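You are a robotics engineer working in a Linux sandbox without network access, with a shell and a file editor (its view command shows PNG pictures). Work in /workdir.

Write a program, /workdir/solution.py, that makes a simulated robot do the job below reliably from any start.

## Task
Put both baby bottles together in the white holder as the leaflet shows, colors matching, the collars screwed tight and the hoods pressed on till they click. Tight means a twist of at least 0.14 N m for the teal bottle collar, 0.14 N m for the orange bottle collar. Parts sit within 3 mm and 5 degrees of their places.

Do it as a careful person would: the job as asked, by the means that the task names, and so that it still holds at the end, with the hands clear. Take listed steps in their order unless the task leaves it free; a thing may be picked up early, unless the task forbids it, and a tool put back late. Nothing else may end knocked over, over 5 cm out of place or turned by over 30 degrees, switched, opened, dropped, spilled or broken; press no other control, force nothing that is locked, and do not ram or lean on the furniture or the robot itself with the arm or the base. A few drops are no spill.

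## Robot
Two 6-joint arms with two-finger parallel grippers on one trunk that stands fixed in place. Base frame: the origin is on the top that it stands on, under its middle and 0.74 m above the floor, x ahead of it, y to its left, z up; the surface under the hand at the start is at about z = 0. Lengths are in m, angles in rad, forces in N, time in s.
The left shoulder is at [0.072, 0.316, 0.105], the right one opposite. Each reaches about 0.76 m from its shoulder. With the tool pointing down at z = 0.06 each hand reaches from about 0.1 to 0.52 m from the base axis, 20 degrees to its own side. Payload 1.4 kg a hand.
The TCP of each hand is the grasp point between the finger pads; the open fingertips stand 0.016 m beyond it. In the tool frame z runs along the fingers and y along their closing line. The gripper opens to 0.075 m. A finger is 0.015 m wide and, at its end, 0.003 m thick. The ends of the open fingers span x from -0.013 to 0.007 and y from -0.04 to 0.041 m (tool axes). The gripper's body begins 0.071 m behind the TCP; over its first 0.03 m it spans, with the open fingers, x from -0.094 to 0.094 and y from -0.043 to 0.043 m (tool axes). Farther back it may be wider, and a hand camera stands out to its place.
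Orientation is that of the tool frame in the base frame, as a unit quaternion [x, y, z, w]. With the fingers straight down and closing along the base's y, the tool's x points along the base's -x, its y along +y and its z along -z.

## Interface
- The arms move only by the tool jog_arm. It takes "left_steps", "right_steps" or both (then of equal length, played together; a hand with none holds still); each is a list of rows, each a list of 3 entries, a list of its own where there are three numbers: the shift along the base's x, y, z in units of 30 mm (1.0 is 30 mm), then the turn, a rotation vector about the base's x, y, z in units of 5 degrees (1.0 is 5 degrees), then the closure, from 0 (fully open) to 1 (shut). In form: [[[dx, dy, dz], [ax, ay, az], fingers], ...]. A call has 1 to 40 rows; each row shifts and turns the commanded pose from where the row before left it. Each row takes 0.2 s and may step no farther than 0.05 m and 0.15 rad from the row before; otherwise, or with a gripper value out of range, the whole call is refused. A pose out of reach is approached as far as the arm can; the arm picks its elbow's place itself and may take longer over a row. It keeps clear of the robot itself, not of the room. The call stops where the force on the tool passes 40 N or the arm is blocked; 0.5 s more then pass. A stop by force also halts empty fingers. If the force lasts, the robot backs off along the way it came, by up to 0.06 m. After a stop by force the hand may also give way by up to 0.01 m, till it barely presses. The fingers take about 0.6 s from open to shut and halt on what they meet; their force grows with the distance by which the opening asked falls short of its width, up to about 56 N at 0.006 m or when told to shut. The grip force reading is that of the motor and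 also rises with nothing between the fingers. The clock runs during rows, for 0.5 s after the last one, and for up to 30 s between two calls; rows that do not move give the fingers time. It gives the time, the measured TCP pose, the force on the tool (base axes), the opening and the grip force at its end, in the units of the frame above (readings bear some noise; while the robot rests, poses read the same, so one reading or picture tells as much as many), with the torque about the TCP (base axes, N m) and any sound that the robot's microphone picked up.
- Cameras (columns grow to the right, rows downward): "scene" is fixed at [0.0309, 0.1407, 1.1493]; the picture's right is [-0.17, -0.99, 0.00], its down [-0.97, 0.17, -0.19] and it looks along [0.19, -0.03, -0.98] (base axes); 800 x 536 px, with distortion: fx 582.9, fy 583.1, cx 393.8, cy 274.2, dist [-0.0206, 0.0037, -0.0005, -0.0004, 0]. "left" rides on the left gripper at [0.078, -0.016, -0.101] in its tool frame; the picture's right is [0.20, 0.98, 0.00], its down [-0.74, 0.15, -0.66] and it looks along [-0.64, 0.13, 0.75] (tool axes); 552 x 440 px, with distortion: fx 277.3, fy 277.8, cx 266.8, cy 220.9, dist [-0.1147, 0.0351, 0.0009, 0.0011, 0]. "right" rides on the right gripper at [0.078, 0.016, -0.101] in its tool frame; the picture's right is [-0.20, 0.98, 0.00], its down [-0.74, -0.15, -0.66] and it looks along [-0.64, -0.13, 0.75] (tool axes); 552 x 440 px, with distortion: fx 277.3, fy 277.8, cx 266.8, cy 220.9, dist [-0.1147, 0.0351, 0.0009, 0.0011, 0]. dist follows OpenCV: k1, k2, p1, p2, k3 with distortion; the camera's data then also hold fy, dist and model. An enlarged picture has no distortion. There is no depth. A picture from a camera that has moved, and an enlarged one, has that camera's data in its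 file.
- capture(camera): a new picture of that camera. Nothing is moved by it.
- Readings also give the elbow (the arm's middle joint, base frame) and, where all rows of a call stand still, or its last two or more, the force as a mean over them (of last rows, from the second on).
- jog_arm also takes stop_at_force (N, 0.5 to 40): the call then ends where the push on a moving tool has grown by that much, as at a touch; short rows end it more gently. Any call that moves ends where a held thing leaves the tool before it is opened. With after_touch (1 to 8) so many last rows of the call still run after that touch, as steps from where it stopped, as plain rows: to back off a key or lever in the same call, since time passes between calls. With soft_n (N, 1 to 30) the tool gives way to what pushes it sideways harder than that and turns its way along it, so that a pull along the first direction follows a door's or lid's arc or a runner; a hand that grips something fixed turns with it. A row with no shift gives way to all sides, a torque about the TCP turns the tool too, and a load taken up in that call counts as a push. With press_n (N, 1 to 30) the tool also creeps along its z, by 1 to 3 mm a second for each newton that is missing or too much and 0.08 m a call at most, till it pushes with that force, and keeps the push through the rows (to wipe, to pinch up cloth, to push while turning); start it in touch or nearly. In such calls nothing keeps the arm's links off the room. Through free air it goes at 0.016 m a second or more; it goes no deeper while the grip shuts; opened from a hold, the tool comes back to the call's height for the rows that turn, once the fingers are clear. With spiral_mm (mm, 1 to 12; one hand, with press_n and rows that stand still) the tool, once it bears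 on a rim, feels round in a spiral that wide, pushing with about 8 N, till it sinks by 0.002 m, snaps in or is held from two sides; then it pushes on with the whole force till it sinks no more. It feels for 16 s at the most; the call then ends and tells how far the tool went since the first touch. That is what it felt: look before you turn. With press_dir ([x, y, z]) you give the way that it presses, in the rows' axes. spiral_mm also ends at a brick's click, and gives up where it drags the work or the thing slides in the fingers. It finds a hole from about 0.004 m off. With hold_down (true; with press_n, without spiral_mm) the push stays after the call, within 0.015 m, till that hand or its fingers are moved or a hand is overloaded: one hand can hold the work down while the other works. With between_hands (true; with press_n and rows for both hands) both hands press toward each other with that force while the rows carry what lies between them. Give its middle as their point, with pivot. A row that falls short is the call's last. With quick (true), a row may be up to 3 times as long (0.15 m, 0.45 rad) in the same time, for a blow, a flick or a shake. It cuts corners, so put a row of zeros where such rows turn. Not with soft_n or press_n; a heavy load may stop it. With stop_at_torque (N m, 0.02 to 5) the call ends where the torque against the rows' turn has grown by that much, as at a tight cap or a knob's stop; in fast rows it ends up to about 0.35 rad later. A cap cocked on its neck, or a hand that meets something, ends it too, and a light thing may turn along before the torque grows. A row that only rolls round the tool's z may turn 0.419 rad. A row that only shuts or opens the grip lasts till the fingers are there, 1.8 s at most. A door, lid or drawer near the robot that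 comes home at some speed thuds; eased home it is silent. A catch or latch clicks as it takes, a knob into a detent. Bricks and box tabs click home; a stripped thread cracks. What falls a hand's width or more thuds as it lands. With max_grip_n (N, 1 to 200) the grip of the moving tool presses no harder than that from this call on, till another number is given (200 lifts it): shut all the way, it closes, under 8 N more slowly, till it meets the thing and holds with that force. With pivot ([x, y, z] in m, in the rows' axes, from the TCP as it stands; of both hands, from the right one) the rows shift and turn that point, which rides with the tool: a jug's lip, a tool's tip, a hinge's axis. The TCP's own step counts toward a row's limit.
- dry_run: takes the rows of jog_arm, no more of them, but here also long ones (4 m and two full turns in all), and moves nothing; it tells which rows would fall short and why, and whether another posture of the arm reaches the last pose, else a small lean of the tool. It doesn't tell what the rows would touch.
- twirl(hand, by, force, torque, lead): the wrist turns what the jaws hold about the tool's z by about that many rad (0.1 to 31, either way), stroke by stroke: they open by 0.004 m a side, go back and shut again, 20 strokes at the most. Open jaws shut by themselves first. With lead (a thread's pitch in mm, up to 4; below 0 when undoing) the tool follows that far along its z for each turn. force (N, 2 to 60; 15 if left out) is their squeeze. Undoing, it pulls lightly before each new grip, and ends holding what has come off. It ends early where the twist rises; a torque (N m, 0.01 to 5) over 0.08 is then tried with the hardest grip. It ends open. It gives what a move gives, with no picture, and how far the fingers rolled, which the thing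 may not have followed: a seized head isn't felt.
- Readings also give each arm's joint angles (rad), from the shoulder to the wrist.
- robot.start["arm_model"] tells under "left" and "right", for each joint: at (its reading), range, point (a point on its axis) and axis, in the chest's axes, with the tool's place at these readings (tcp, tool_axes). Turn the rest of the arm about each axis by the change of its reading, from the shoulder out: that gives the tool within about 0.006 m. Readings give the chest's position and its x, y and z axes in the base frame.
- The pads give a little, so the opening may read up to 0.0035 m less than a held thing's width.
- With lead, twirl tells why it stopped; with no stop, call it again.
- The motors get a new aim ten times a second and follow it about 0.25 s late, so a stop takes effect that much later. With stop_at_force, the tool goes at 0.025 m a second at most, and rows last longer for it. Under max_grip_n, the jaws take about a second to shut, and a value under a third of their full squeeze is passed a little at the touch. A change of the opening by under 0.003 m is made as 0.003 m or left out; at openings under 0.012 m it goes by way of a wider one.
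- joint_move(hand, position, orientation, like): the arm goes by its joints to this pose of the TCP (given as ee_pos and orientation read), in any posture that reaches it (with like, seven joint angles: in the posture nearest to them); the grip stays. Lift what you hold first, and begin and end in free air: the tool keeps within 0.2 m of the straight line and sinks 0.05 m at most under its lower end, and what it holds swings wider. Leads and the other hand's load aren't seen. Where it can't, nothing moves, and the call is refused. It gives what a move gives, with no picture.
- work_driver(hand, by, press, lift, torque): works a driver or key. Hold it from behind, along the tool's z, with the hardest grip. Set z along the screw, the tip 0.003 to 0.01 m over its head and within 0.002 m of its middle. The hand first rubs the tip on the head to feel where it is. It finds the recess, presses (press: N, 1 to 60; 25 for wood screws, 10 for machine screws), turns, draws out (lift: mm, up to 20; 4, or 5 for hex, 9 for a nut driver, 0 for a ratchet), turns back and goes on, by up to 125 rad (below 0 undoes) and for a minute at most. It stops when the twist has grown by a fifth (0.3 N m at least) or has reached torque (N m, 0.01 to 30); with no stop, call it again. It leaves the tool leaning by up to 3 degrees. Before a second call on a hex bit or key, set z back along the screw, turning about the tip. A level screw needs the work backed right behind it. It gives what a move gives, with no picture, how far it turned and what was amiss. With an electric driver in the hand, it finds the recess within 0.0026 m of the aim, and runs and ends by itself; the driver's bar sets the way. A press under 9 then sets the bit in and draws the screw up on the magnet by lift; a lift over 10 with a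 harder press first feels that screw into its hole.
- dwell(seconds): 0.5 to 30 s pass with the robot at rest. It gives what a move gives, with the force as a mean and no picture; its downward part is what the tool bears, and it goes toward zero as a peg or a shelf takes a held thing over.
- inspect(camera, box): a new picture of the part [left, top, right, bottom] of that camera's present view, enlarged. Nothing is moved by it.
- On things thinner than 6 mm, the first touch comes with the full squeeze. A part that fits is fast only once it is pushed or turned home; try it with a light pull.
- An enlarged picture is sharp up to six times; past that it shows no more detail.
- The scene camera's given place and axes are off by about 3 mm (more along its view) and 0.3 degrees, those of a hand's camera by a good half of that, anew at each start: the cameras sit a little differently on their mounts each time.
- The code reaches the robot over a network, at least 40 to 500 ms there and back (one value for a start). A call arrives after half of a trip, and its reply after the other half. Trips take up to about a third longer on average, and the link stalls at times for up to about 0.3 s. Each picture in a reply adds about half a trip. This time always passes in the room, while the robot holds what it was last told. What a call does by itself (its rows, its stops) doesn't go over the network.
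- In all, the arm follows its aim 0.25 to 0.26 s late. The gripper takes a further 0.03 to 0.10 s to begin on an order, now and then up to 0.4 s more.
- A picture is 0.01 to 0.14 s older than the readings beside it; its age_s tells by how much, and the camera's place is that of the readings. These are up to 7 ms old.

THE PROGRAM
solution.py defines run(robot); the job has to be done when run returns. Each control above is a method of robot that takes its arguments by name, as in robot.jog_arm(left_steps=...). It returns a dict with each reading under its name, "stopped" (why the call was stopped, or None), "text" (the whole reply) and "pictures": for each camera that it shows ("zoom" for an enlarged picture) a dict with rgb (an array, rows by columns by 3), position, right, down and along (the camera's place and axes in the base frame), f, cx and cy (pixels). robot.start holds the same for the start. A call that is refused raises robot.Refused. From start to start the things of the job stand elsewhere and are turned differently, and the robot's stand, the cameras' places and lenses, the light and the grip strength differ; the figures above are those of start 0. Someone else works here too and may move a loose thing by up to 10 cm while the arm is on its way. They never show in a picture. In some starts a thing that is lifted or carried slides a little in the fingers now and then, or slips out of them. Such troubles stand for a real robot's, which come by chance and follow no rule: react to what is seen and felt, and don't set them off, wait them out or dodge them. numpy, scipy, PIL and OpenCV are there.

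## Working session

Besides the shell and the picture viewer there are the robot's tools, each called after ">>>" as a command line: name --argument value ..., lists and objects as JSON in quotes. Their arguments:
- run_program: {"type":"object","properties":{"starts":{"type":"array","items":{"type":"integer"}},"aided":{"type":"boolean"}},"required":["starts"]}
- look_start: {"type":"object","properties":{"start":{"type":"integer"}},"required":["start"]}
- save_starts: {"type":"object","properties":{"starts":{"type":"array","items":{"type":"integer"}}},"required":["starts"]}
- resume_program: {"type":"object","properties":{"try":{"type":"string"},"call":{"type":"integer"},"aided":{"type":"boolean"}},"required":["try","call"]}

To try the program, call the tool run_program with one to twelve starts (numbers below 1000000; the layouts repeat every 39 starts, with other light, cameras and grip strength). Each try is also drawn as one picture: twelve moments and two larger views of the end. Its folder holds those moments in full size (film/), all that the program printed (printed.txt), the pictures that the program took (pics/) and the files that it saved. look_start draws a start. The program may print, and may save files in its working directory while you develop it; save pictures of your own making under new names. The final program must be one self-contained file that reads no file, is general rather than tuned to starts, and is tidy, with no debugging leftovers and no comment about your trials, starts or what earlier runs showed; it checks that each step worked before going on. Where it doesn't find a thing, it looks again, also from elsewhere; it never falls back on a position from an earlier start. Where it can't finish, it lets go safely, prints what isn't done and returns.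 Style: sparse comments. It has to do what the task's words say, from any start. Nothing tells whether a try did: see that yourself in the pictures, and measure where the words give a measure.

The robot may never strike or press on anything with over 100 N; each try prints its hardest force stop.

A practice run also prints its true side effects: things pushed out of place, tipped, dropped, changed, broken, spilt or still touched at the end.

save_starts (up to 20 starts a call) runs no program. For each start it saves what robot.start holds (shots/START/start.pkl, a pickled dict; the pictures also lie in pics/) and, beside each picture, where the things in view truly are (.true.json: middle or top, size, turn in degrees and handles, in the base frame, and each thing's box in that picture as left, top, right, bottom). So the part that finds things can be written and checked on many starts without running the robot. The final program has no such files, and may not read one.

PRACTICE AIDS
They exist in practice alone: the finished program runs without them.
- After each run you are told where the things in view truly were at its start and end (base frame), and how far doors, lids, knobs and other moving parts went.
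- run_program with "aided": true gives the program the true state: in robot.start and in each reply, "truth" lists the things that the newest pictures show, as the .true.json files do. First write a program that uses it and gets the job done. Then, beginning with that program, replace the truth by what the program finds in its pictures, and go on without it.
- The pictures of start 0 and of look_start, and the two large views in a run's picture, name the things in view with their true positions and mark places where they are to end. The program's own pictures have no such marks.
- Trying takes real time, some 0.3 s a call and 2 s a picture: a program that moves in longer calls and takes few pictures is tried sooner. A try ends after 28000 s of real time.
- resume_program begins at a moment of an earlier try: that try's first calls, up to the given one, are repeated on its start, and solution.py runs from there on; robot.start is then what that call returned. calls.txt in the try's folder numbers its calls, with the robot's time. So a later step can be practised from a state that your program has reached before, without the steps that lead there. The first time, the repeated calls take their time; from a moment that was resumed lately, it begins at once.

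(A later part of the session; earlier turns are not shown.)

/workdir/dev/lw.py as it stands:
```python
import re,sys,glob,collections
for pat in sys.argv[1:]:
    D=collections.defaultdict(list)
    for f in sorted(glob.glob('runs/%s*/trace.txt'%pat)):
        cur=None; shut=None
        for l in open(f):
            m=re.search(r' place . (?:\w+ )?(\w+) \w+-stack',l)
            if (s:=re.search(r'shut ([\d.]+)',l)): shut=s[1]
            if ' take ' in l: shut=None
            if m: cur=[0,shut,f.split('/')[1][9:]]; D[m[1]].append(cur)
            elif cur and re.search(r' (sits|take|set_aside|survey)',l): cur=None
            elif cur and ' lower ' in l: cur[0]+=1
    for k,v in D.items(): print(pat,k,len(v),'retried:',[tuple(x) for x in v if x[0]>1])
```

```bash
cd /workdir && ./mk dev/log.py && OMP_NUM_THREADS=1 python dev/sim.py 11 | tail -3; cat dev/log.py
```

```text
11 424 calls 591s cpu 11s Both bottles are together.


import sys, io, os, pickle, time, traceback, base64, zlib
np.set_printoptions(suppress=True, linewidth=200)
TR = open('trace.txt', 'w'); os.makedirs('v', exist_ok=True)
G = dict(calls=0, depth=0, view=0, truth={}, job=None, im=None)
TN = {'tall bottle': 'tall baby bottle', 'short bottle': 'short baby bottle', 'tall vent': 'long vent tube', 'short vent': 'short vent tube', 'teat': 'wide teat'}
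def tname(name): return TN.get(name) or name.replace(' ', ' bottle ')
def say(*a):
    print('%4d %4.0f %s' % (G['calls'], G['job'].now['t'] if G['job'] else 0, ' ' * G['depth']) + ' '.join(map(str, a)), file=TR, flush=True)
def mm(v): return '(%s)' % ','.join('%.0f' % (1000 * x) for x in v)
def mm1(v): return '(%s)' % ','.join('%.1f' % (1000 * x) for x in v)
def short(a):
    if isinstance(a, Part): return a.name
    if isinstance(a, Stack): return a.colour + '-stack'
    if isinstance(a, Plan): return short((a.score, a.arm, a.lean, a.relay)) + ' w%s' % (a.hold and a.hold[2])
    if isinstance(a, Arm): return a.side[0].upper()
    if isinstance(a, (float, np.floating)): return '%.2f' % a
    if isinstance(a, (bool, np.bool_, int, str)) or a is None: return str(a)
    if isinstance(a, np.ndarray) and a.shape == (4, 4): return mm(a[:3, 3])
    if isinstance(a, np.ndarray) and a.shape == (3,): return mm(a)
    if isinstance(a, np.ndarray) and a.ndim == 1: return '[%d]' % len(a)
    if isinstance(a, (tuple, list)) and len(a) < 6: return ' '.join(map(short, a))
    return '_'
def off(job, body):
    part = body if isinstance(body, Part) else next(iter(body.members), None)
    if part is None or part.T is None: return '-'
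    T = job.where(part); mid = carry(T, [0, 0, part.shape.height / 2]); tilt = np.degrees(np.arccos(T[2, 2].clip(-1, 1)))
    s = '%s t%.0f' % (mm(mid), tilt)
    c = G['truth'].get(tname(part.name))
    if c:
        o = min(c, key=lambda o: np.linalg.norm(o['centre'] - mid)); s += ' err%s T%d' % (mm(mid - o['centre']), o['tilt'])
    if part.hand is not None:
        s += ' in%s %.0f' % (mm1(carry(part.T, part.level * UP)), np.degrees(np.arctan2(part.T[0, 2], -part.T[2, 2])))
    return s
def flush_view():
    if G['im'] is not None:
        im = G['im']; k = min(1, 640 / max(im.shape[:2]))
        cv2.imwrite('v/%03d.jpg' % G['view'], cv2.resize(im, None, fx=k, fy=k, interpolation=cv2.INTER_AREA)[..., ::-1]); G['im'] = None
def around(cls, name):
    def deco(f):
        old = getattr(cls, name); setattr(cls, name, lambda self, *a, **k: f(old, self, *a, **k))
    return deco
@around(Rig, 'call')
def _(old, self, control, **k):
    G['job'] = self; r = old(self, control, **k); G['calls'] += 1
    if r.get('pictures') and r.get('truth'):
        for n in {o['name'] for o in r['truth']}: G['truth'][n] = [o for o in r['truth'] if o['name'] == n]
    if r.get('stopped') or r.get('heard'): say('!!', r.get('stopped'), r.get('heard'))
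    return r
@around(Rig, 'picture')
def _(old, self, *a, **k):
    flush_view(); v = old(self, *a, **k); G['view'] += 1; G['im'] = v.rgb.copy(); v.number = G['view']; return v
@around(Rig, 'fit')
def _(old, self, view, shape, T, cov, target=None):
    f = old(self, view, shape, T, cov, target); G['fits'] = G.get('fits', '') + ' q%.2f/%.2f' % (f.quality, f.seen)
    if G['im'] is not None and G['im'].shape == view.rgb.shape:
        E = f.visible(f.T)[0]
        if len(E):
            for q in image_edges(view, E, f.T)[0]: cv2.circle(G['im'], tuple(np.clip(np.round(q), -99, 9999).astype(int).tolist()), 1, (255, 0, 255) if f.quality > 0.4 else (255, 0, 0), -1)
    return f
@around(Rig, 'see')
def _(old, self, view, body, *a, **k):
    G['fits'] = ''; r = old(self, view, body, *a, **k); say('see', short(body), 'v%d' % view.number, view.name[0], r, G['fits'], off(self, body)); return r
@around(Rig, 'see_holder')
def _(old, self, view, *a):
    G['fits'] = ''; r = old(self, view, *a); h = self.cal.holder()[:3, 3]; o = G['truth'].get('bottle holder')
    say('holder v%d' % view.number, view.name[0], r, G['fits'], 's%.0f' % getattr(self.cal, 'surprise', 0), mm(h[:2]), 'err' + mm(h[:2] - o[0]['centre'][:2]) if o else ''); return r
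@around(Rig, 'fingers')
def _(old, self, arm, opening, *a, **k):
    old(self, arm, opening, *a, **k)
    if opening == 0 and a[0] < 25: say('shut %.1f' % (1000 * arm.opening))
@around(Rig, 'lower')
def _(old, self, arm, T):
    r = old(self, arm, T); say('lower', r, mm1(self.tool(arm)[:3, 3] - T[:3, 3]), np.round(self.now[arm.side + '_force'])); return r
@around(Scout, 'read')
def _(old, self, chart, *a, **k):
    before, n, t = self.missing(), len(self.guesses), time.process_time(); rgb = chart.rgb.copy()
    G['charts'] = G.get('charts', 0) + 1
    cv2.imwrite('v/chart%d.jpg' % G['charts'], rgb[..., ::-1], [cv2.IMWRITE_JPEG_QUALITY, 97]); np.savez_compressed('v/chart%d' % G['charts'], eye=chart.T[:3, 3], known=np.packbits(chart.known))
    old(self, chart, *a, **k)
    say('read chart%d %.0fs' % (G['charts'], time.process_time() - t), ' '.join('%s%.2f' % (k[0], v) for k, v in self.shares.items()), 'others', len(self.others), 'missing:', [p.name for p in self.missing()], 'guess:', [s.name + mm(s.T[:2, 3]) for s in self.guesses[n:]])
    for p in before:
        if p.T is not None: say(' +', p.name, off(self, p))
class Saver(pickle.Pickler):
    def persistent_id(self, o):
        if isinstance(o, type) and globals().get(o.__name__) is o: return o.__name__
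        if o is G['job'].robot: return 'robot'
        if isinstance(o, np.ndarray) and o.size > 200000 and not any(o is getattr(G['job'].table, k, None) for k in ('table', 'near', 'known')): return 'none'
def save_state(job):
    b = io.BytesIO(); now = job.now; job.now = {k: v for k, v in now.items() if k != 'pictures'}
    job.lens = {k: v for k, v in job.lens.items()}; Saver(b).dump(job); job.now = now; open('v/state%d.bin' % G['calls'], 'wb').write(zlib.compress(b.getvalue(), 1))
def load_state(robot, data, calls):
    class Loader(pickle.Unpickler):
        def persistent_load(self, i): return robot if i == 'robot' else None if i == 'none' else globals()[i]
    job = Loader(io.BytesIO(zlib.decompress(base64.b64decode(data)))).load(); job.now = {**job.now, **robot.start}; G['calls'] = calls
    fresh = [Stack('orange', ORANGE, 'short', Holder.HOLE, 90), Stack('teal', TEAL, 'tall', -Holder.HOLE, 140)]
    for a, b in list(zip(job.parts, [p for s in fresh for p in s.parts])) + list(zip(job.stacks, fresh)):
        for k, v in b.__dict__.items():
            if k not in a.__dict__ or k == 'holds': a.__dict__[k] = v
    [a.__dict__.setdefault(k, v) for s, a in job.arms.items() for k, v in Arm(s).__dict__.items()]; job.__dict__.setdefault('missed', []); job.__dict__.setdefault('astray', False)
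    return job
def traced(name, keep=False):
    cls = next(c for c in Job.__mro__ if name in c.__dict__)
    @around(cls, name)
    def _(old, self, *a, **k):
        G['job'] = self
        if keep: save_state(self)
        if name != 'advance': say(name, *map(short, a)); G['depth'] += 1
        try:
            r = old(self, *a, **k)
            if r is not None and name != 'advance' and short(r) != '_': say('->', short(r))
            return r
        finally: G['depth'] -= name != 'advance'
for _n in 'overview peer calibrate plan take set_down set_aside place sits sweep screw stiffest press'.split(): traced(_n)
@around(Job, 'stroke')
def _(old, self, arm, part, poses, push):
    r = old(self, arm, part, poses, push); say('stroke', push, '%.2f' % r); return r
@around(Job, 'sunk')
def _(old, self, *a):
    r = old(self, *a); say('sunk', r and '%.1f' % (1000 * r)); return r
for _n in ('advance', 'survey'): traced(_n, True)
Job.PATIENCE = 9
_print = print
def print(*a, **k):
    _print(*a, **k)
    if 'file' not in k and str(a[0]).strip(): say('>>>', *a)
    if 'file' not in k and sys.exc_info()[1] and not isinstance(sys.exc_info()[1], Trouble): say('>>>', traceback.format_exc()[-700:])
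_run = run
def run(robot):
    try:
        if 'STATE' in globals(): load_state(robot, *STATE).work()
        else: _run(robot)
    except Exception: print(traceback.format_exc()[-900:])
    finally: flush_view(); say('end', __import__('resource').getrusage(0).ru_maxrss // 1024, 'MB'); _print(' ' * 3000)
```

>>> run_program --starts '[104,105,106,108,111,112,113,114,115]' --aided true

```text
start 104: the program ran to its end; ended at 959 s after 547 calls; force stops 0; side effects: none; picture: runs/036_start104/film.png
truly, at the start (base frame, m): bottle holder middle [0.315, 0.16, 0.016], turned 88.0 degrees; tall baby bottle middle [0.191, 0.308, 0.07], turned 163.0 degrees; long vent tube middle [0.421, 0.667, 0.013], turned 37.0 degrees; wide teat middle [0.178, 0.58, 0.019], turned -178.0 degrees; short baby bottle middle [0.267, 0.419, 0.045], turned 122.0 degrees; short vent tube middle [0.457, 0.23, 0.013], turned 10.0 degrees; wide teat middle [0.182, 0.196, 0.019], turned -123.0 degrees; teal bottle collar middle [0.166, 0.004, 0.01], turned 1.0 degrees; teal bottle hood middle [0.144, -0.185, 0.024], turned -52.0 degrees; orange bottle collar middle [0.249, -0.07, 0.01], turned 85.0 degrees; orange bottle hood middle [0.416, -0.029, 0.024], turned -7.0 degrees; pink button rim middle [0.315, -0.34, 0.012], turned -90.0 degrees; orange button rim middle [0.385, -0.41, 0.012], turned -90.0 degrees; red button rim middle [0.315, -0.41, 0.012], turned -90.0 degrees; drying stand middle [0.41, 0.435, 0.023], turned -90.0 degrees; blue button rim middle [0.245, -0.34, 0.012], turned -90.0 degrees
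truly, at the end (base frame, m): bottle holder middle [0.315, 0.16, 0.016], turned 88.0 degrees; tall baby bottle middle [0.312, 0.11, 0.076], turned 176.0 degrees; long vent tube middle [0.312, 0.11, 0.087], turned -177.0 degrees; short baby bottle middle [0.315, 0.211, 0.051], turned -61.0 degrees; teal bottle collar middle [0.312, 0.11, 0.145], turned 175.0 degrees; teal bottle hood middle [0.312, 0.11, 0.17], turned 48.0 degrees; orange bottle collar middle [0.316, 0.211, 0.095], turned -116.0 degrees; orange bottle hood middle [0.316, 0.211, 0.12], turned -66.0 degrees; purple button rim middle [0.245, -0.41, 0.012], turned -90.0 degrees; yellow button rim middle [0.245, -0.48, 0.012], turned -90.0 degrees; teal button rim middle [0.315, -0.48, 0.012], turned -90.0 degrees; red button rim middle [0.315, -0.41, 0.012], turned -90.0 degrees; blue button rim middle [0.245, -0.34, 0.012], turned -90.0 degrees; pink button rim middle [0.315, -0.34, 0.012], turned -90.0 degrees; orange button rim middle [0.385, -0.41, 0.012], turned -90.0 degrees; green button rim middle [0.385, -0.48, 0.012], turned -90.0 degrees

start 105: the program ran to its end; ended at 944 s after 566 calls; force stops 0; side effects: none; picture: runs/036_start105/film.png
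truly, at the start (base frame, m): bottle holder middle [0.136, 0.083, 0.016], turned -77.0 degrees; tall baby bottle middle [0.289, 0.491, 0.07], turned 75.0 degrees; long vent tube middle [0.45, 0.232, 0.016], turned 180.0 degrees; wide teat middle [0.442, 0.035, 0.019], turned -142.0 degrees; short baby bottle middle [0.335, 0.048, 0.045], turned 21.0 degrees; short vent tube middle [0.292, 0.394, 0.013], turned -11.0 degrees; wide teat middle [0.446, -0.04, 0.019], turned 170.0 degrees; teal bottle collar middle [0.41, -0.207, 0.01], turned 16.0 degrees; teal bottle hood middle [0.364, -0.096, 0.024], turned 76.0 degrees; orange bottle collar middle [0.255, -0.037, 0.01], turned -4.0 degrees; orange bottle hood middle [0.239, -0.326, 0.024], turned 101.0 degrees; drying stand middle [0.447, 0.37, 0.023], turned -91.0 degrees; pink button rim middle [0.315, -0.44, 0.012], turned -90.0 degrees; blue button rim middle [0.245, -0.44, 0.012], turned -90.0 degrees; orange button rim middle [0.385, -0.51, 0.012], turned -90.0 degrees; red button rim middle [0.315, -0.51, 0.012], turned -90.0 degrees
truly, at the end (base frame, m): bottle holder middle [0.136, 0.082, 0.016], turned -77.0 degrees; tall baby bottle middle [0.125, 0.131, 0.076], turned -32.0 degrees; long vent tube middle [0.124, 0.131, 0.087], turned 45.0 degrees; short baby bottle middle [0.147, 0.032, 0.051], turned 129.0 degrees; teal bottle collar middle [0.125, 0.131, 0.145], turned -6.0 degrees; teal bottle hood middle [0.125, 0.131, 0.17], turned 66.0 degrees; orange bottle collar middle [0.147, 0.032, 0.095], turned 135.0 degrees; orange bottle hood middle [0.147, 0.032, 0.12], turned -137.0 degrees; blue button rim middle [0.245, -0.44, 0.012], turned -90.0 degrees; purple button rim middle [0.245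, -0.51, 0.012], turned -90.0 degrees; pink button rim middle [0.315, -0.44, 0.012], turned -90.0 degrees; red button rim middle [0.315, -0.51, 0.012], turned -90.0 degrees; yellow button rim middle [0.245, -0.58, 0.012], turned -90.0 degrees; teal button rim middle [0.315, -0.58, 0.012], turned -90.0 degrees; orange button rim middle [0.385, -0.51, 0.012], turned -90.0 degrees; green button rim middle [0.385, -0.58, 0.012], turned -90.0 degrees

start 106: the program ran to its end; ended at 976 s after 614 calls; force stops 0; side effects: none; picture: runs/036_start106/film.png
truly, at the start (base frame, m): bottle holder middle [0.29, 0.075, 0.016], turned -90.0 degrees; tall baby bottle middle [0.595, 0.354, 0.07], turned 23.0 degrees; long vent tube middle [0.333, 0.24, 0.017], turned 106.0 degrees; wide teat middle [0.195, 0.386, 0.019], turned -129.0 degrees; short baby bottle middle [0.101, 0.12, 0.045], turned -66.0 degrees; short vent tube middle [0.186, 0.271, 0.013], turned -140.0 degrees; wide teat middle [0.484, 0.353, 0.019], turned -166.0 degrees; teal bottle hood middle [0.429, 0.065, 0.024], turned -9.0 degrees; orange bottle collar middle [0.249, -0.328, 0.01], turned -49.0 degrees; orange bottle hood middle [0.129, -0.059, 0.024], turned -87.0 degrees; drying stand middle [0.41, 0.285, 0.023], turned -90.0 degrees; pink button rim middle [0.315, -0.49, 0.012], turned -90.0 degrees; blue button rim middle [0.245, -0.49, 0.012], turned -90.0 degrees; orange button rim middle [0.385, -0.56, 0.012], turned -90.0 degrees; leaflet middle [0.604, 0.05, 0.133], turned -90.0 degrees
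truly, at the end (base frame, m): bottle holder middle [0.291, 0.075, 0.016], turned -90.0 degrees; tall baby bottle middle [0.289, 0.127, 0.076], turned 84.0 degrees; long vent tube middle [0.289, 0.127, 0.087], turned 139.0 degrees; short baby bottle middle [0.291, 0.024, 0.051], turned 87.0 degrees; short vent tube middle [0.291, 0.023, 0.062], turned -81.0 degrees; wide teat middle [0.292, 0.023, 0.118], turned -31.0 degrees; teal bottle collar middle [0.289, 0.127, 0.145], turned 114.0 degrees; teal bottle hood middle [0.289, 0.127, 0.17], turned -39.0 degrees; orange bottle collar middle [0.291, 0.024, 0.095], turned 156.0 degrees; orange bottle hood middle [0.291, 0.024, 0.12], turned 172.0 degrees; blue button rim middle [0.245, -0.49, 0.012], turned -90.0 degrees; pink button rim middle [0.315, -0.49, 0.012], turned -90.0 degrees; orange button rim middle [0.385, -0.56, 0.012], turned -90.0 degrees; green button rim middle [0.385, -0.63, 0.012], turned -90.0 degrees; drying stand middle [0.41, 0.285, 0.023], turned -90.0 degrees

start 108: the program ran to its end; ended at 1190 s after 653 calls; force stops 0; side effects: none; picture: runs/036_start108/film.png
truly, at the start (base frame, m): bottle holder middle [0.181, -0.004, 0.016], turned -117.0 degrees; tall baby bottle middle [0.624, 0.281, 0.07], turned -153.0 degrees; long vent tube middle [0.221, 0.433, 0.013], turned 67.0 degrees; wide teat middle [0.364, 0.001, 0.019], turned -78.0 degrees; short baby bottle middle [0.275, 0.208, 0.045], turned 125.0 degrees; short vent tube middle [0.44, 0.049, 0.013], turned 74.0 degrees; wide teat middle [0.156, 0.228, 0.019], turned -64.0 degrees; teal bottle collar middle [0.288, -0.181, 0.01], turned -122.0 degrees; teal bottle hood middle [0.43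, -0.209, 0.024], turned 85.0 degrees; orange bottle collar middle [0.39, -0.094, 0.01], turned 117.0 degrees; orange bottle hood middle [0.132, -0.187, 0.024], turned 67.0 degrees; drying stand middle [0.41, 0.235, 0.023], turned -90.0 degrees; pink button rim middle [0.315, -0.54, 0.012], turned -90.0 degrees; blue button rim middle [0.245, -0.54, 0.012], turned -90.0 degrees; orange button rim middle [0.385, -0.61, 0.012], turned -90.0 degrees; red button rim middle [0.315, -0.61, 0.012], turned -90.0 degrees
truly, at the end (base frame, m): bottle holder middle [0.181, -0.004, 0.016], turned -117.0 degrees; tall baby bottle middle [0.205, 0.044, 0.076], turned 116.0 degrees; long vent tube middle [0.205, 0.044, 0.087], turned -51.0 degrees; short baby bottle middle [0.157, -0.049, 0.051], turned 152.0 degrees; short vent tube middle [0.157, -0.049, 0.062], turned -133.0 degrees; teal bottle collar middle [0.205, 0.044, 0.145], turned -119.0 degrees; teal bottle hood middle [0.205, 0.044, 0.17], turned 85.0 degrees; orange bottle collar middle [0.157, -0.049, 0.095], turned -150.0 degrees; orange bottle hood middle [0.157, -0.049, 0.12], turned 116.0 degrees; blue button rim middle [0.245, -0.54, 0.012], turned -90.0 degrees; pink button rim middle [0.315, -0.54, 0.012], turned -90.0 degrees; purple button rim middle [0.245, -0.61, 0.012], turned -90.0 degrees; red button rim middle [0.315, -0.61, 0.012], turned -90.0 degrees; orange button rim middle [0.385, -0.61, 0.012], turned -90.0 degrees; yellow button rim middle [0.245, -0.68, 0.012], turned -90.0 degrees; teal button rim middle [0.315, -0.68, 0.012], turned -90.0 degrees

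start 111: the program ran to its end; ended at 908 s after 577 calls; force stops 0; side effects: none; picture: runs/036_start111/film.png
truly, at the start (base frame, m): bottle holder middle [0.281, -0.108, 0.016], turned -84.0 degrees; tall baby bottle middle [0.097, -0.017, 0.07], turned 148.0 degrees; long vent tube middle [0.315, 0.06, 0.017], turned 80.0 degrees; wide teat middle [0.339, 0.317, 0.019], turned -58.0 degrees; short baby bottle middle [0.132, 0.088, 0.045], turned 153.0 degrees; short vent tube middle [0.475, 0.295, 0.014], turned -177.0 degrees; wide teat middle [0.393, -0.197, 0.019], turned -100.0 degrees; teal bottle collar middle [0.149, -0.417, 0.01], turned 21.0 degrees; teal bottle hood middle [0.307, -0.374, 0.024], turned 9.0 degrees; orange bottle collar middle [0.196, -0.311, 0.01], turned 152.0 degrees; orange bottle hood middle [0.406, -0.091, 0.024], turned 36.0 degrees; drying stand middle [0.41, 0.135, 0.023], turned -90.0 degrees; leaflet middle [0.57, -0.038, 0.133], turned -87.0 degrees; pink button rim middle [0.315, -0.64, 0.012], turned -90.0 degrees; blue button rim middle [0.245, -0.64, 0.012], turned -90.0 degrees; orange button rim middle [0.385, -0.71, 0.012], turned -90.0 degrees
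truly, at the end (base frame, m): bottle holder middle [0.281, -0.108, 0.016], turned -84.0 degrees; tall baby bottle middle [0.275, -0.056, 0.076], turned -85.0 degrees; long vent tube middle [0.275, -0.055, 0.087], turned -44.0 degrees; wide teat middle [0.074, -0.049, 0.012], turned 156.0 degrees; short baby bottle middle [0.287, -0.16, 0.051], turned 25.0 degrees; teal bottle collar middle [0.275, -0.056, 0.145], turned -39.0 degrees; teal bottle hood middle [0.275, -0.056, 0.17], turned 19.0 degrees; orange bottle collar middle [0.287, -0.16, 0.095], turned -177.0 degrees; orange bottle hood middle [0.287, -0.16, 0.12], turned 5.0 degrees; blue button rim middle [0.245, -0.64, 0.012], turned -90.0 degrees; pink button rim middle [0.315, -0.64, 0.012], turned -90.0 degrees; orange button rim middle [0.385, -0.71, 0.012], turned -90.0 degrees

start 112: the program ran to its end; ended at 2618 s after 1245 calls; force stops 0; side effects: none; picture: runs/036_start112/film.png
truly, at the start (base frame, m): bottle holder middle [0.217, -0.033, 0.016], turned -116.0 degrees; tall baby bottle middle [0.319, 0.146, 0.07], turned 32.0 degrees; long vent tube middle [0.55, 0.258, 0.013], turned 134.0 degrees; wide teat middle [0.43, 0.048, 0.019], turned -13.0 degrees; short baby bottle middle [0.233, 0.204, 0.045], turned -84.0 degrees; short vent tube middle [0.331, 0.358, 0.013], turned -90.0 degrees; wide teat middle [0.082, 0.1, 0.019], turned -99.0 degrees; teal bottle collar middle [0.069, -0.107, 0.01], turned -133.0 degrees; teal bottle hood middle [0.306, -0.232, 0.024], turned 33.0 degrees; orange bottle collar middle [0.28, -0.372, 0.01], turned -30.0 degrees; orange bottle hood middle [0.404, -0.025, 0.024], turned 6.0 degrees; drying stand middle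 [0.41, 0.235, 0.023], turned -90.0 degrees; pink button rim middle [0.315, -0.54, 0.012], turned -90.0 degrees; blue button rim middle [0.245, -0.54, 0.012], turned -90.0 degrees; leaflet middle [0.59, -0.031, 0.133], turned -91.0 degrees; orange button rim middle [0.385, -0.61, 0.012], turned -90.0 degrees
truly, at the end (base frame, m): bottle holder middle [0.217, -0.033, 0.016], turned -116.0 degrees; tall baby bottle middle [0.239, 0.014, 0.076], turned -102.0 degrees; long vent tube middle [0.239, 0.014, 0.087], turned 31.0 degrees; wide teat middle [0.193, -0.08, 0.118], turned -11.0 degrees; short baby bottle middle [0.193, -0.079, 0.051], turned -173.0 degrees; short vent tube middle [0.193, -0.079, 0.062], turned 175.0 degrees; wide teat middle [0.239, 0.013, 0.168], turned -121.0 degrees; teal bottle collar middle [0.239, 0.014, 0.145], turned 58.0 degrees; teal bottle hood middle [0.306, -0.232, 0.024], turned 33.0 degrees; orange bottle hood middle [0.404, -0.025, 0.024], turned 6.0 degrees; blue button rim middle [0.245, -0.54, 0.012], turned -90.0 degrees; purple button rim middle [0.245, -0.61, 0.012], turned -90.0 degrees; red button rim middle [0.315, -0.61, 0.012], turned -90.0 degrees; orange button rim middle [0.385, -0.61, 0.012], turned -90.0 degrees; yellow button rim middle [0.245, -0.68, 0.012], turned -90.0 degrees; teal button rim middle [0.315, -0.68, 0.012], turned -90.0 degrees

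start 113: the program ran to its end; ended at 1168 s after 616 calls; force stops 0; side effects: none; picture: runs/036_start113/film.png
truly, at the start (base frame, m): bottle holder middle [0.32, -0.228, 0.016], turned -92.0 degrees; tall baby bottle middle [0.274, 0.103, 0.07], turned 112.0 degrees; long vent tube middle [0.331, 0.252, 0.013], turned 177.0 degrees; wide teat middle [0.317, -0.003, 0.019], turned 92.0 degrees; short baby bottle middle [0.447, -0.155, 0.045], turned -117.0 degrees; short vent tube middle [0.079, -0.106, 0.013], turned 88.0 degrees; wide teat middle [0.431, -0.296, 0.019], turned 101.0 degrees; teal bottle hood middle [0.417, -0.457, 0.024], turned 94.0 degrees; orange bottle hood middle [0.133, -0.179, 0.024], turned -95.0 degrees; leaflet middle [0.601, -0.162, 0.133], turned -89.0 degrees; drying stand middle [0.41, 0.035, 0.023], turned -90.0 degrees
truly, at the end (base frame, m): bottle holder middle [0.32, -0.228, 0.016], turned -92.0 degrees; tall baby bottle middle [0.323, -0.177, 0.076], turned 173.0 degrees; long vent tube middle [0.323, -0.178, 0.087], turned 138.0 degrees; short baby bottle middle [0.317, -0.282, 0.051], turned -30.0 degrees; short vent tube middle [0.317, -0.282, 0.062], turned -63.0 degrees; teal bottle collar middle [0.323, -0.177, 0.145], turned -40.0 degrees; teal bottle hood middle [0.323, -0.177, 0.17], turned 85.0 degrees; orange bottle collar middle [0.317, -0.282, 0.095], turned 105.0 degrees; orange bottle hood middle [0.317, -0.282, 0.12], turned -105.0 degrees; blue button rim middle [0.245, -0.74, 0.012], turned -90.0 degrees; pink button rim middle [0.315, -0.74, 0.012], turned -90.0 degrees

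start 114: the program ran to its end; ended at 1626 s after 886 calls; force stops 0; side effects: none; picture: runs/036_start114/film.png
truly, at the start (base frame, m): bottle holder middle [0.332, -0.096, 0.016], turned 16.0 degrees; tall baby bottle middle [0.208, 0.207, 0.07], turned -3.0 degrees; long vent tube middle [0.263, 0.335, 0.013], turned 164.0 degrees; wide teat middle [0.128, -0.075, 0.019], turned 101.0 degrees; short baby bottle middle [0.298, 0.069, 0.045], turned 63.0 degrees; short vent tube middle [0.159, 0.086, 0.013], turned -110.0 degrees; wide teat middle [0.409, 0.067, 0.025], turned -89.0 degrees; teal bottle collar middle [0.189, -0.253, 0.01], turned -82.0 degrees; teal bottle hood middle [0.338, -0.444, 0.024], turned 48.0 degrees; orange bottle collar middle [0.343, -0.278, 0.01], turned -125.0 degrees; orange bottle hood middle [0.439, -0.348, 0.024], turned -52.0 degrees; drying stand middle [0.412, 0.131, 0.023], turned -89.0 degrees; leaflet middle [0.585, -0.072, 0.133], turned -89.0 degrees; pink button rim middle [0.315, -0.64, 0.012], turned -90.0 degrees; blue button rim middle [0.245, -0.64, 0.012], turned -90.0 degrees; orange button rim middle [0.385, -0.71, 0.012], turned -90.0 degrees
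truly, at the end (base frame, m): bottle holder middle [0.332, -0.096, 0.016], turned 16.0 degrees; tall baby bottle middle [0.284, -0.111, 0.076], turned 32.0 degrees; long vent tube middle [0.284, -0.111, 0.087], turned 90.0 degrees; short baby bottle middle [0.383, -0.084, 0.051], turned 127.0 degrees; short vent tube middle [0.383, -0.084, 0.062], turned 89.0 degrees; wide teat middle [0.353, -0.254, 0.019], turned -168.0 degrees; teal bottle collar middle [0.284, -0.111, 0.145], turned -49.0 degrees; teal bottle hood middle [0.284, -0.111, 0.17], turned 177.0 degrees; orange bottle collar middle [0.383, -0.084, 0.095], turned -100.0 degrees; orange bottle hood middle [0.383, -0.084, 0.12], turned -82.0 degrees; blue button rim middle [0.245, -0.64, 0.012], turned -90.0 degrees; pink button rim middle [0.315, -0.64, 0.012], turned -90.0 degrees; purple button rim middle [0.245, -0.71, 0.012], turned -90.0 degrees; red button rim middle [0.315, -0.71, 0.012], turned -90.0 degrees; orange button rim middle [0.385, -0.71, 0.012], turned -90.0 degrees

start 115: the program ran to its end; ended at 1036 s after 631 calls; force stops 0; side effects: none; picture: runs/036_start115/film.png
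truly, at the start (base frame, m): bottle holder middle [0.283, 0.109, 0.016], turned -86.0 degrees; tall baby bottle middle [0.22, 0.416, 0.07], turned 106.0 degrees; long vent tube middle [0.45, 0.378, 0.016], turned -180.0 degrees; wide teat middle [0.39, 0.131, 0.019], turned -10.0 degrees; short baby bottle middle [0.425, 0.025, 0.045], turned -60.0 degrees; short vent tube middle [0.252, 0.291, 0.013], turned 33.0 degrees; wide teat middle [0.099, 0.147, 0.019], turned -123.0 degrees; teal bottle collar middle [0.185, -0.175, 0.01], turned -6.0 degrees; teal bottle hood middle [0.364, -0.068, 0.024], turned -101.0 degrees; orange bottle collar middle [0.153, 0.016, 0.01], turned -148.0 degrees; orange bottle hood middle [0.415, -0.191, 0.024], turned 74.0 degrees; drying stand middle [0.419, 0.388, 0.023], turned -97.0 degrees; pink button rim middle [0.315, -0.44, 0.012], turned -90.0 degrees; orange button rim middle [0.385, -0.51, 0.012], turned -90.0 degrees; red button rim middle [0.315, -0.51, 0.012], turned -90.0 degrees; leaflet middle [0.601, 0.1, 0.133], turned -90.0 degrees
truly, at the end (base frame, m): bottle holder middle [0.283, 0.109, 0.016], turned -87.0 degrees; tall baby bottle middle [0.281, 0.159, 0.076], turned -64.0 degrees; long vent tube middle [0.28, 0.16, 0.087], turned -71.0 degrees; short baby bottle middle [0.286, 0.055, 0.051], turned 113.0 degrees; short vent tube middle [0.286, 0.055, 0.062], turned -21.0 degrees; teal bottle collar middle [0.281, 0.159, 0.145], turned 26.0 degrees; teal bottle hood middle [0.281, 0.159, 0.17], turned -131.0 degrees; orange bottle collar middle [0.286, 0.055, 0.095], turned -71.0 degrees; orange bottle hood middle [0.286, 0.055, 0.12], turned 45.0 degrees; blue button rim middle [0.245, -0.44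, 0.012], turned -90.0 degrees; purple button rim middle [0.245, -0.51, 0.012], turned -90.0 degrees; pink button rim middle [0.315, -0.44, 0.012], turned -90.0 degrees; red button rim middle [0.315, -0.51, 0.012], turned -90.0 degrees; teal button rim middle [0.315, -0.58, 0.012], turned -90.0 degrees; orange button rim middle [0.385, -0.51, 0.012], turned -90.0 degrees; green button rim middle [0.385, -0.58, 0.012], turned -90.0 degrees
```

```bash
cd /workdir && ./sm 036 200; python dev/lw.py 036
```

```text
== 104:  547 959 Both bottles are together.; 547 959 end 311 MB;
== 105:  566 944 Both bottles are together.; 566 944 end 306 MB;
== 106:  614 976 Both bottles are together.; 614 976 end 322 MB;
== 108:  653 1190 Both bottles are together.; 653 1190 end 317 MB;
== 111:  577 908 Both bottles are together.; 577 908 end 311 MB;
== 112:  388 700 the orange collar is not where it was; 488 909 no way to get the orange collar to its place; 602 1178 the orange collar is not where it was; 662 1302 the orange collar is not where it was; 780 1578 the orange collar is not where it was; 892 1838 no way to get the orange collar to its place;1005 2074 the orange collar is not where it was;1124 2344 the orange collar is not where it was;1242 2612 the orange collar is not where it was;1245 2618 Not done: the orange collar is not on the orange side; the orange hood is not on the orange side; the teal hood is not on the teal side;1245 2618 end 317 MB;
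== 113:  616 1168 Both bottles are together.; 616 1168 end 316 MB;
== 114:  254 465 the teat is not where it was; 352 636 the teat is not where it was; 386 710 the teat is not where it was; 422 786 the teat is not where it was; 457 859 the teat is not where it was; 491 930 the teat is not where it was; 705 1315 the fingers do not get round the teal collar; 886 1626 Both bottles are together.; 886 1626 end 317 MB;
== 115:  268 432 the teat is not where it was; 631 1036 Both bottles are together.; 631 1036 end 312 MB;
036 bottle 18 retried: [(2, '54.1', '106'), (2, '54.3', '113')]
036 vent 18 retried: []
036 teat 18 retried: [(3, '24.5', '111'), (2, '28.8', '114')]
036 collar 17 retried: [(2, '55.1', '104'), (2, '54.9', '105')]
036 hood 16 retried: []
```

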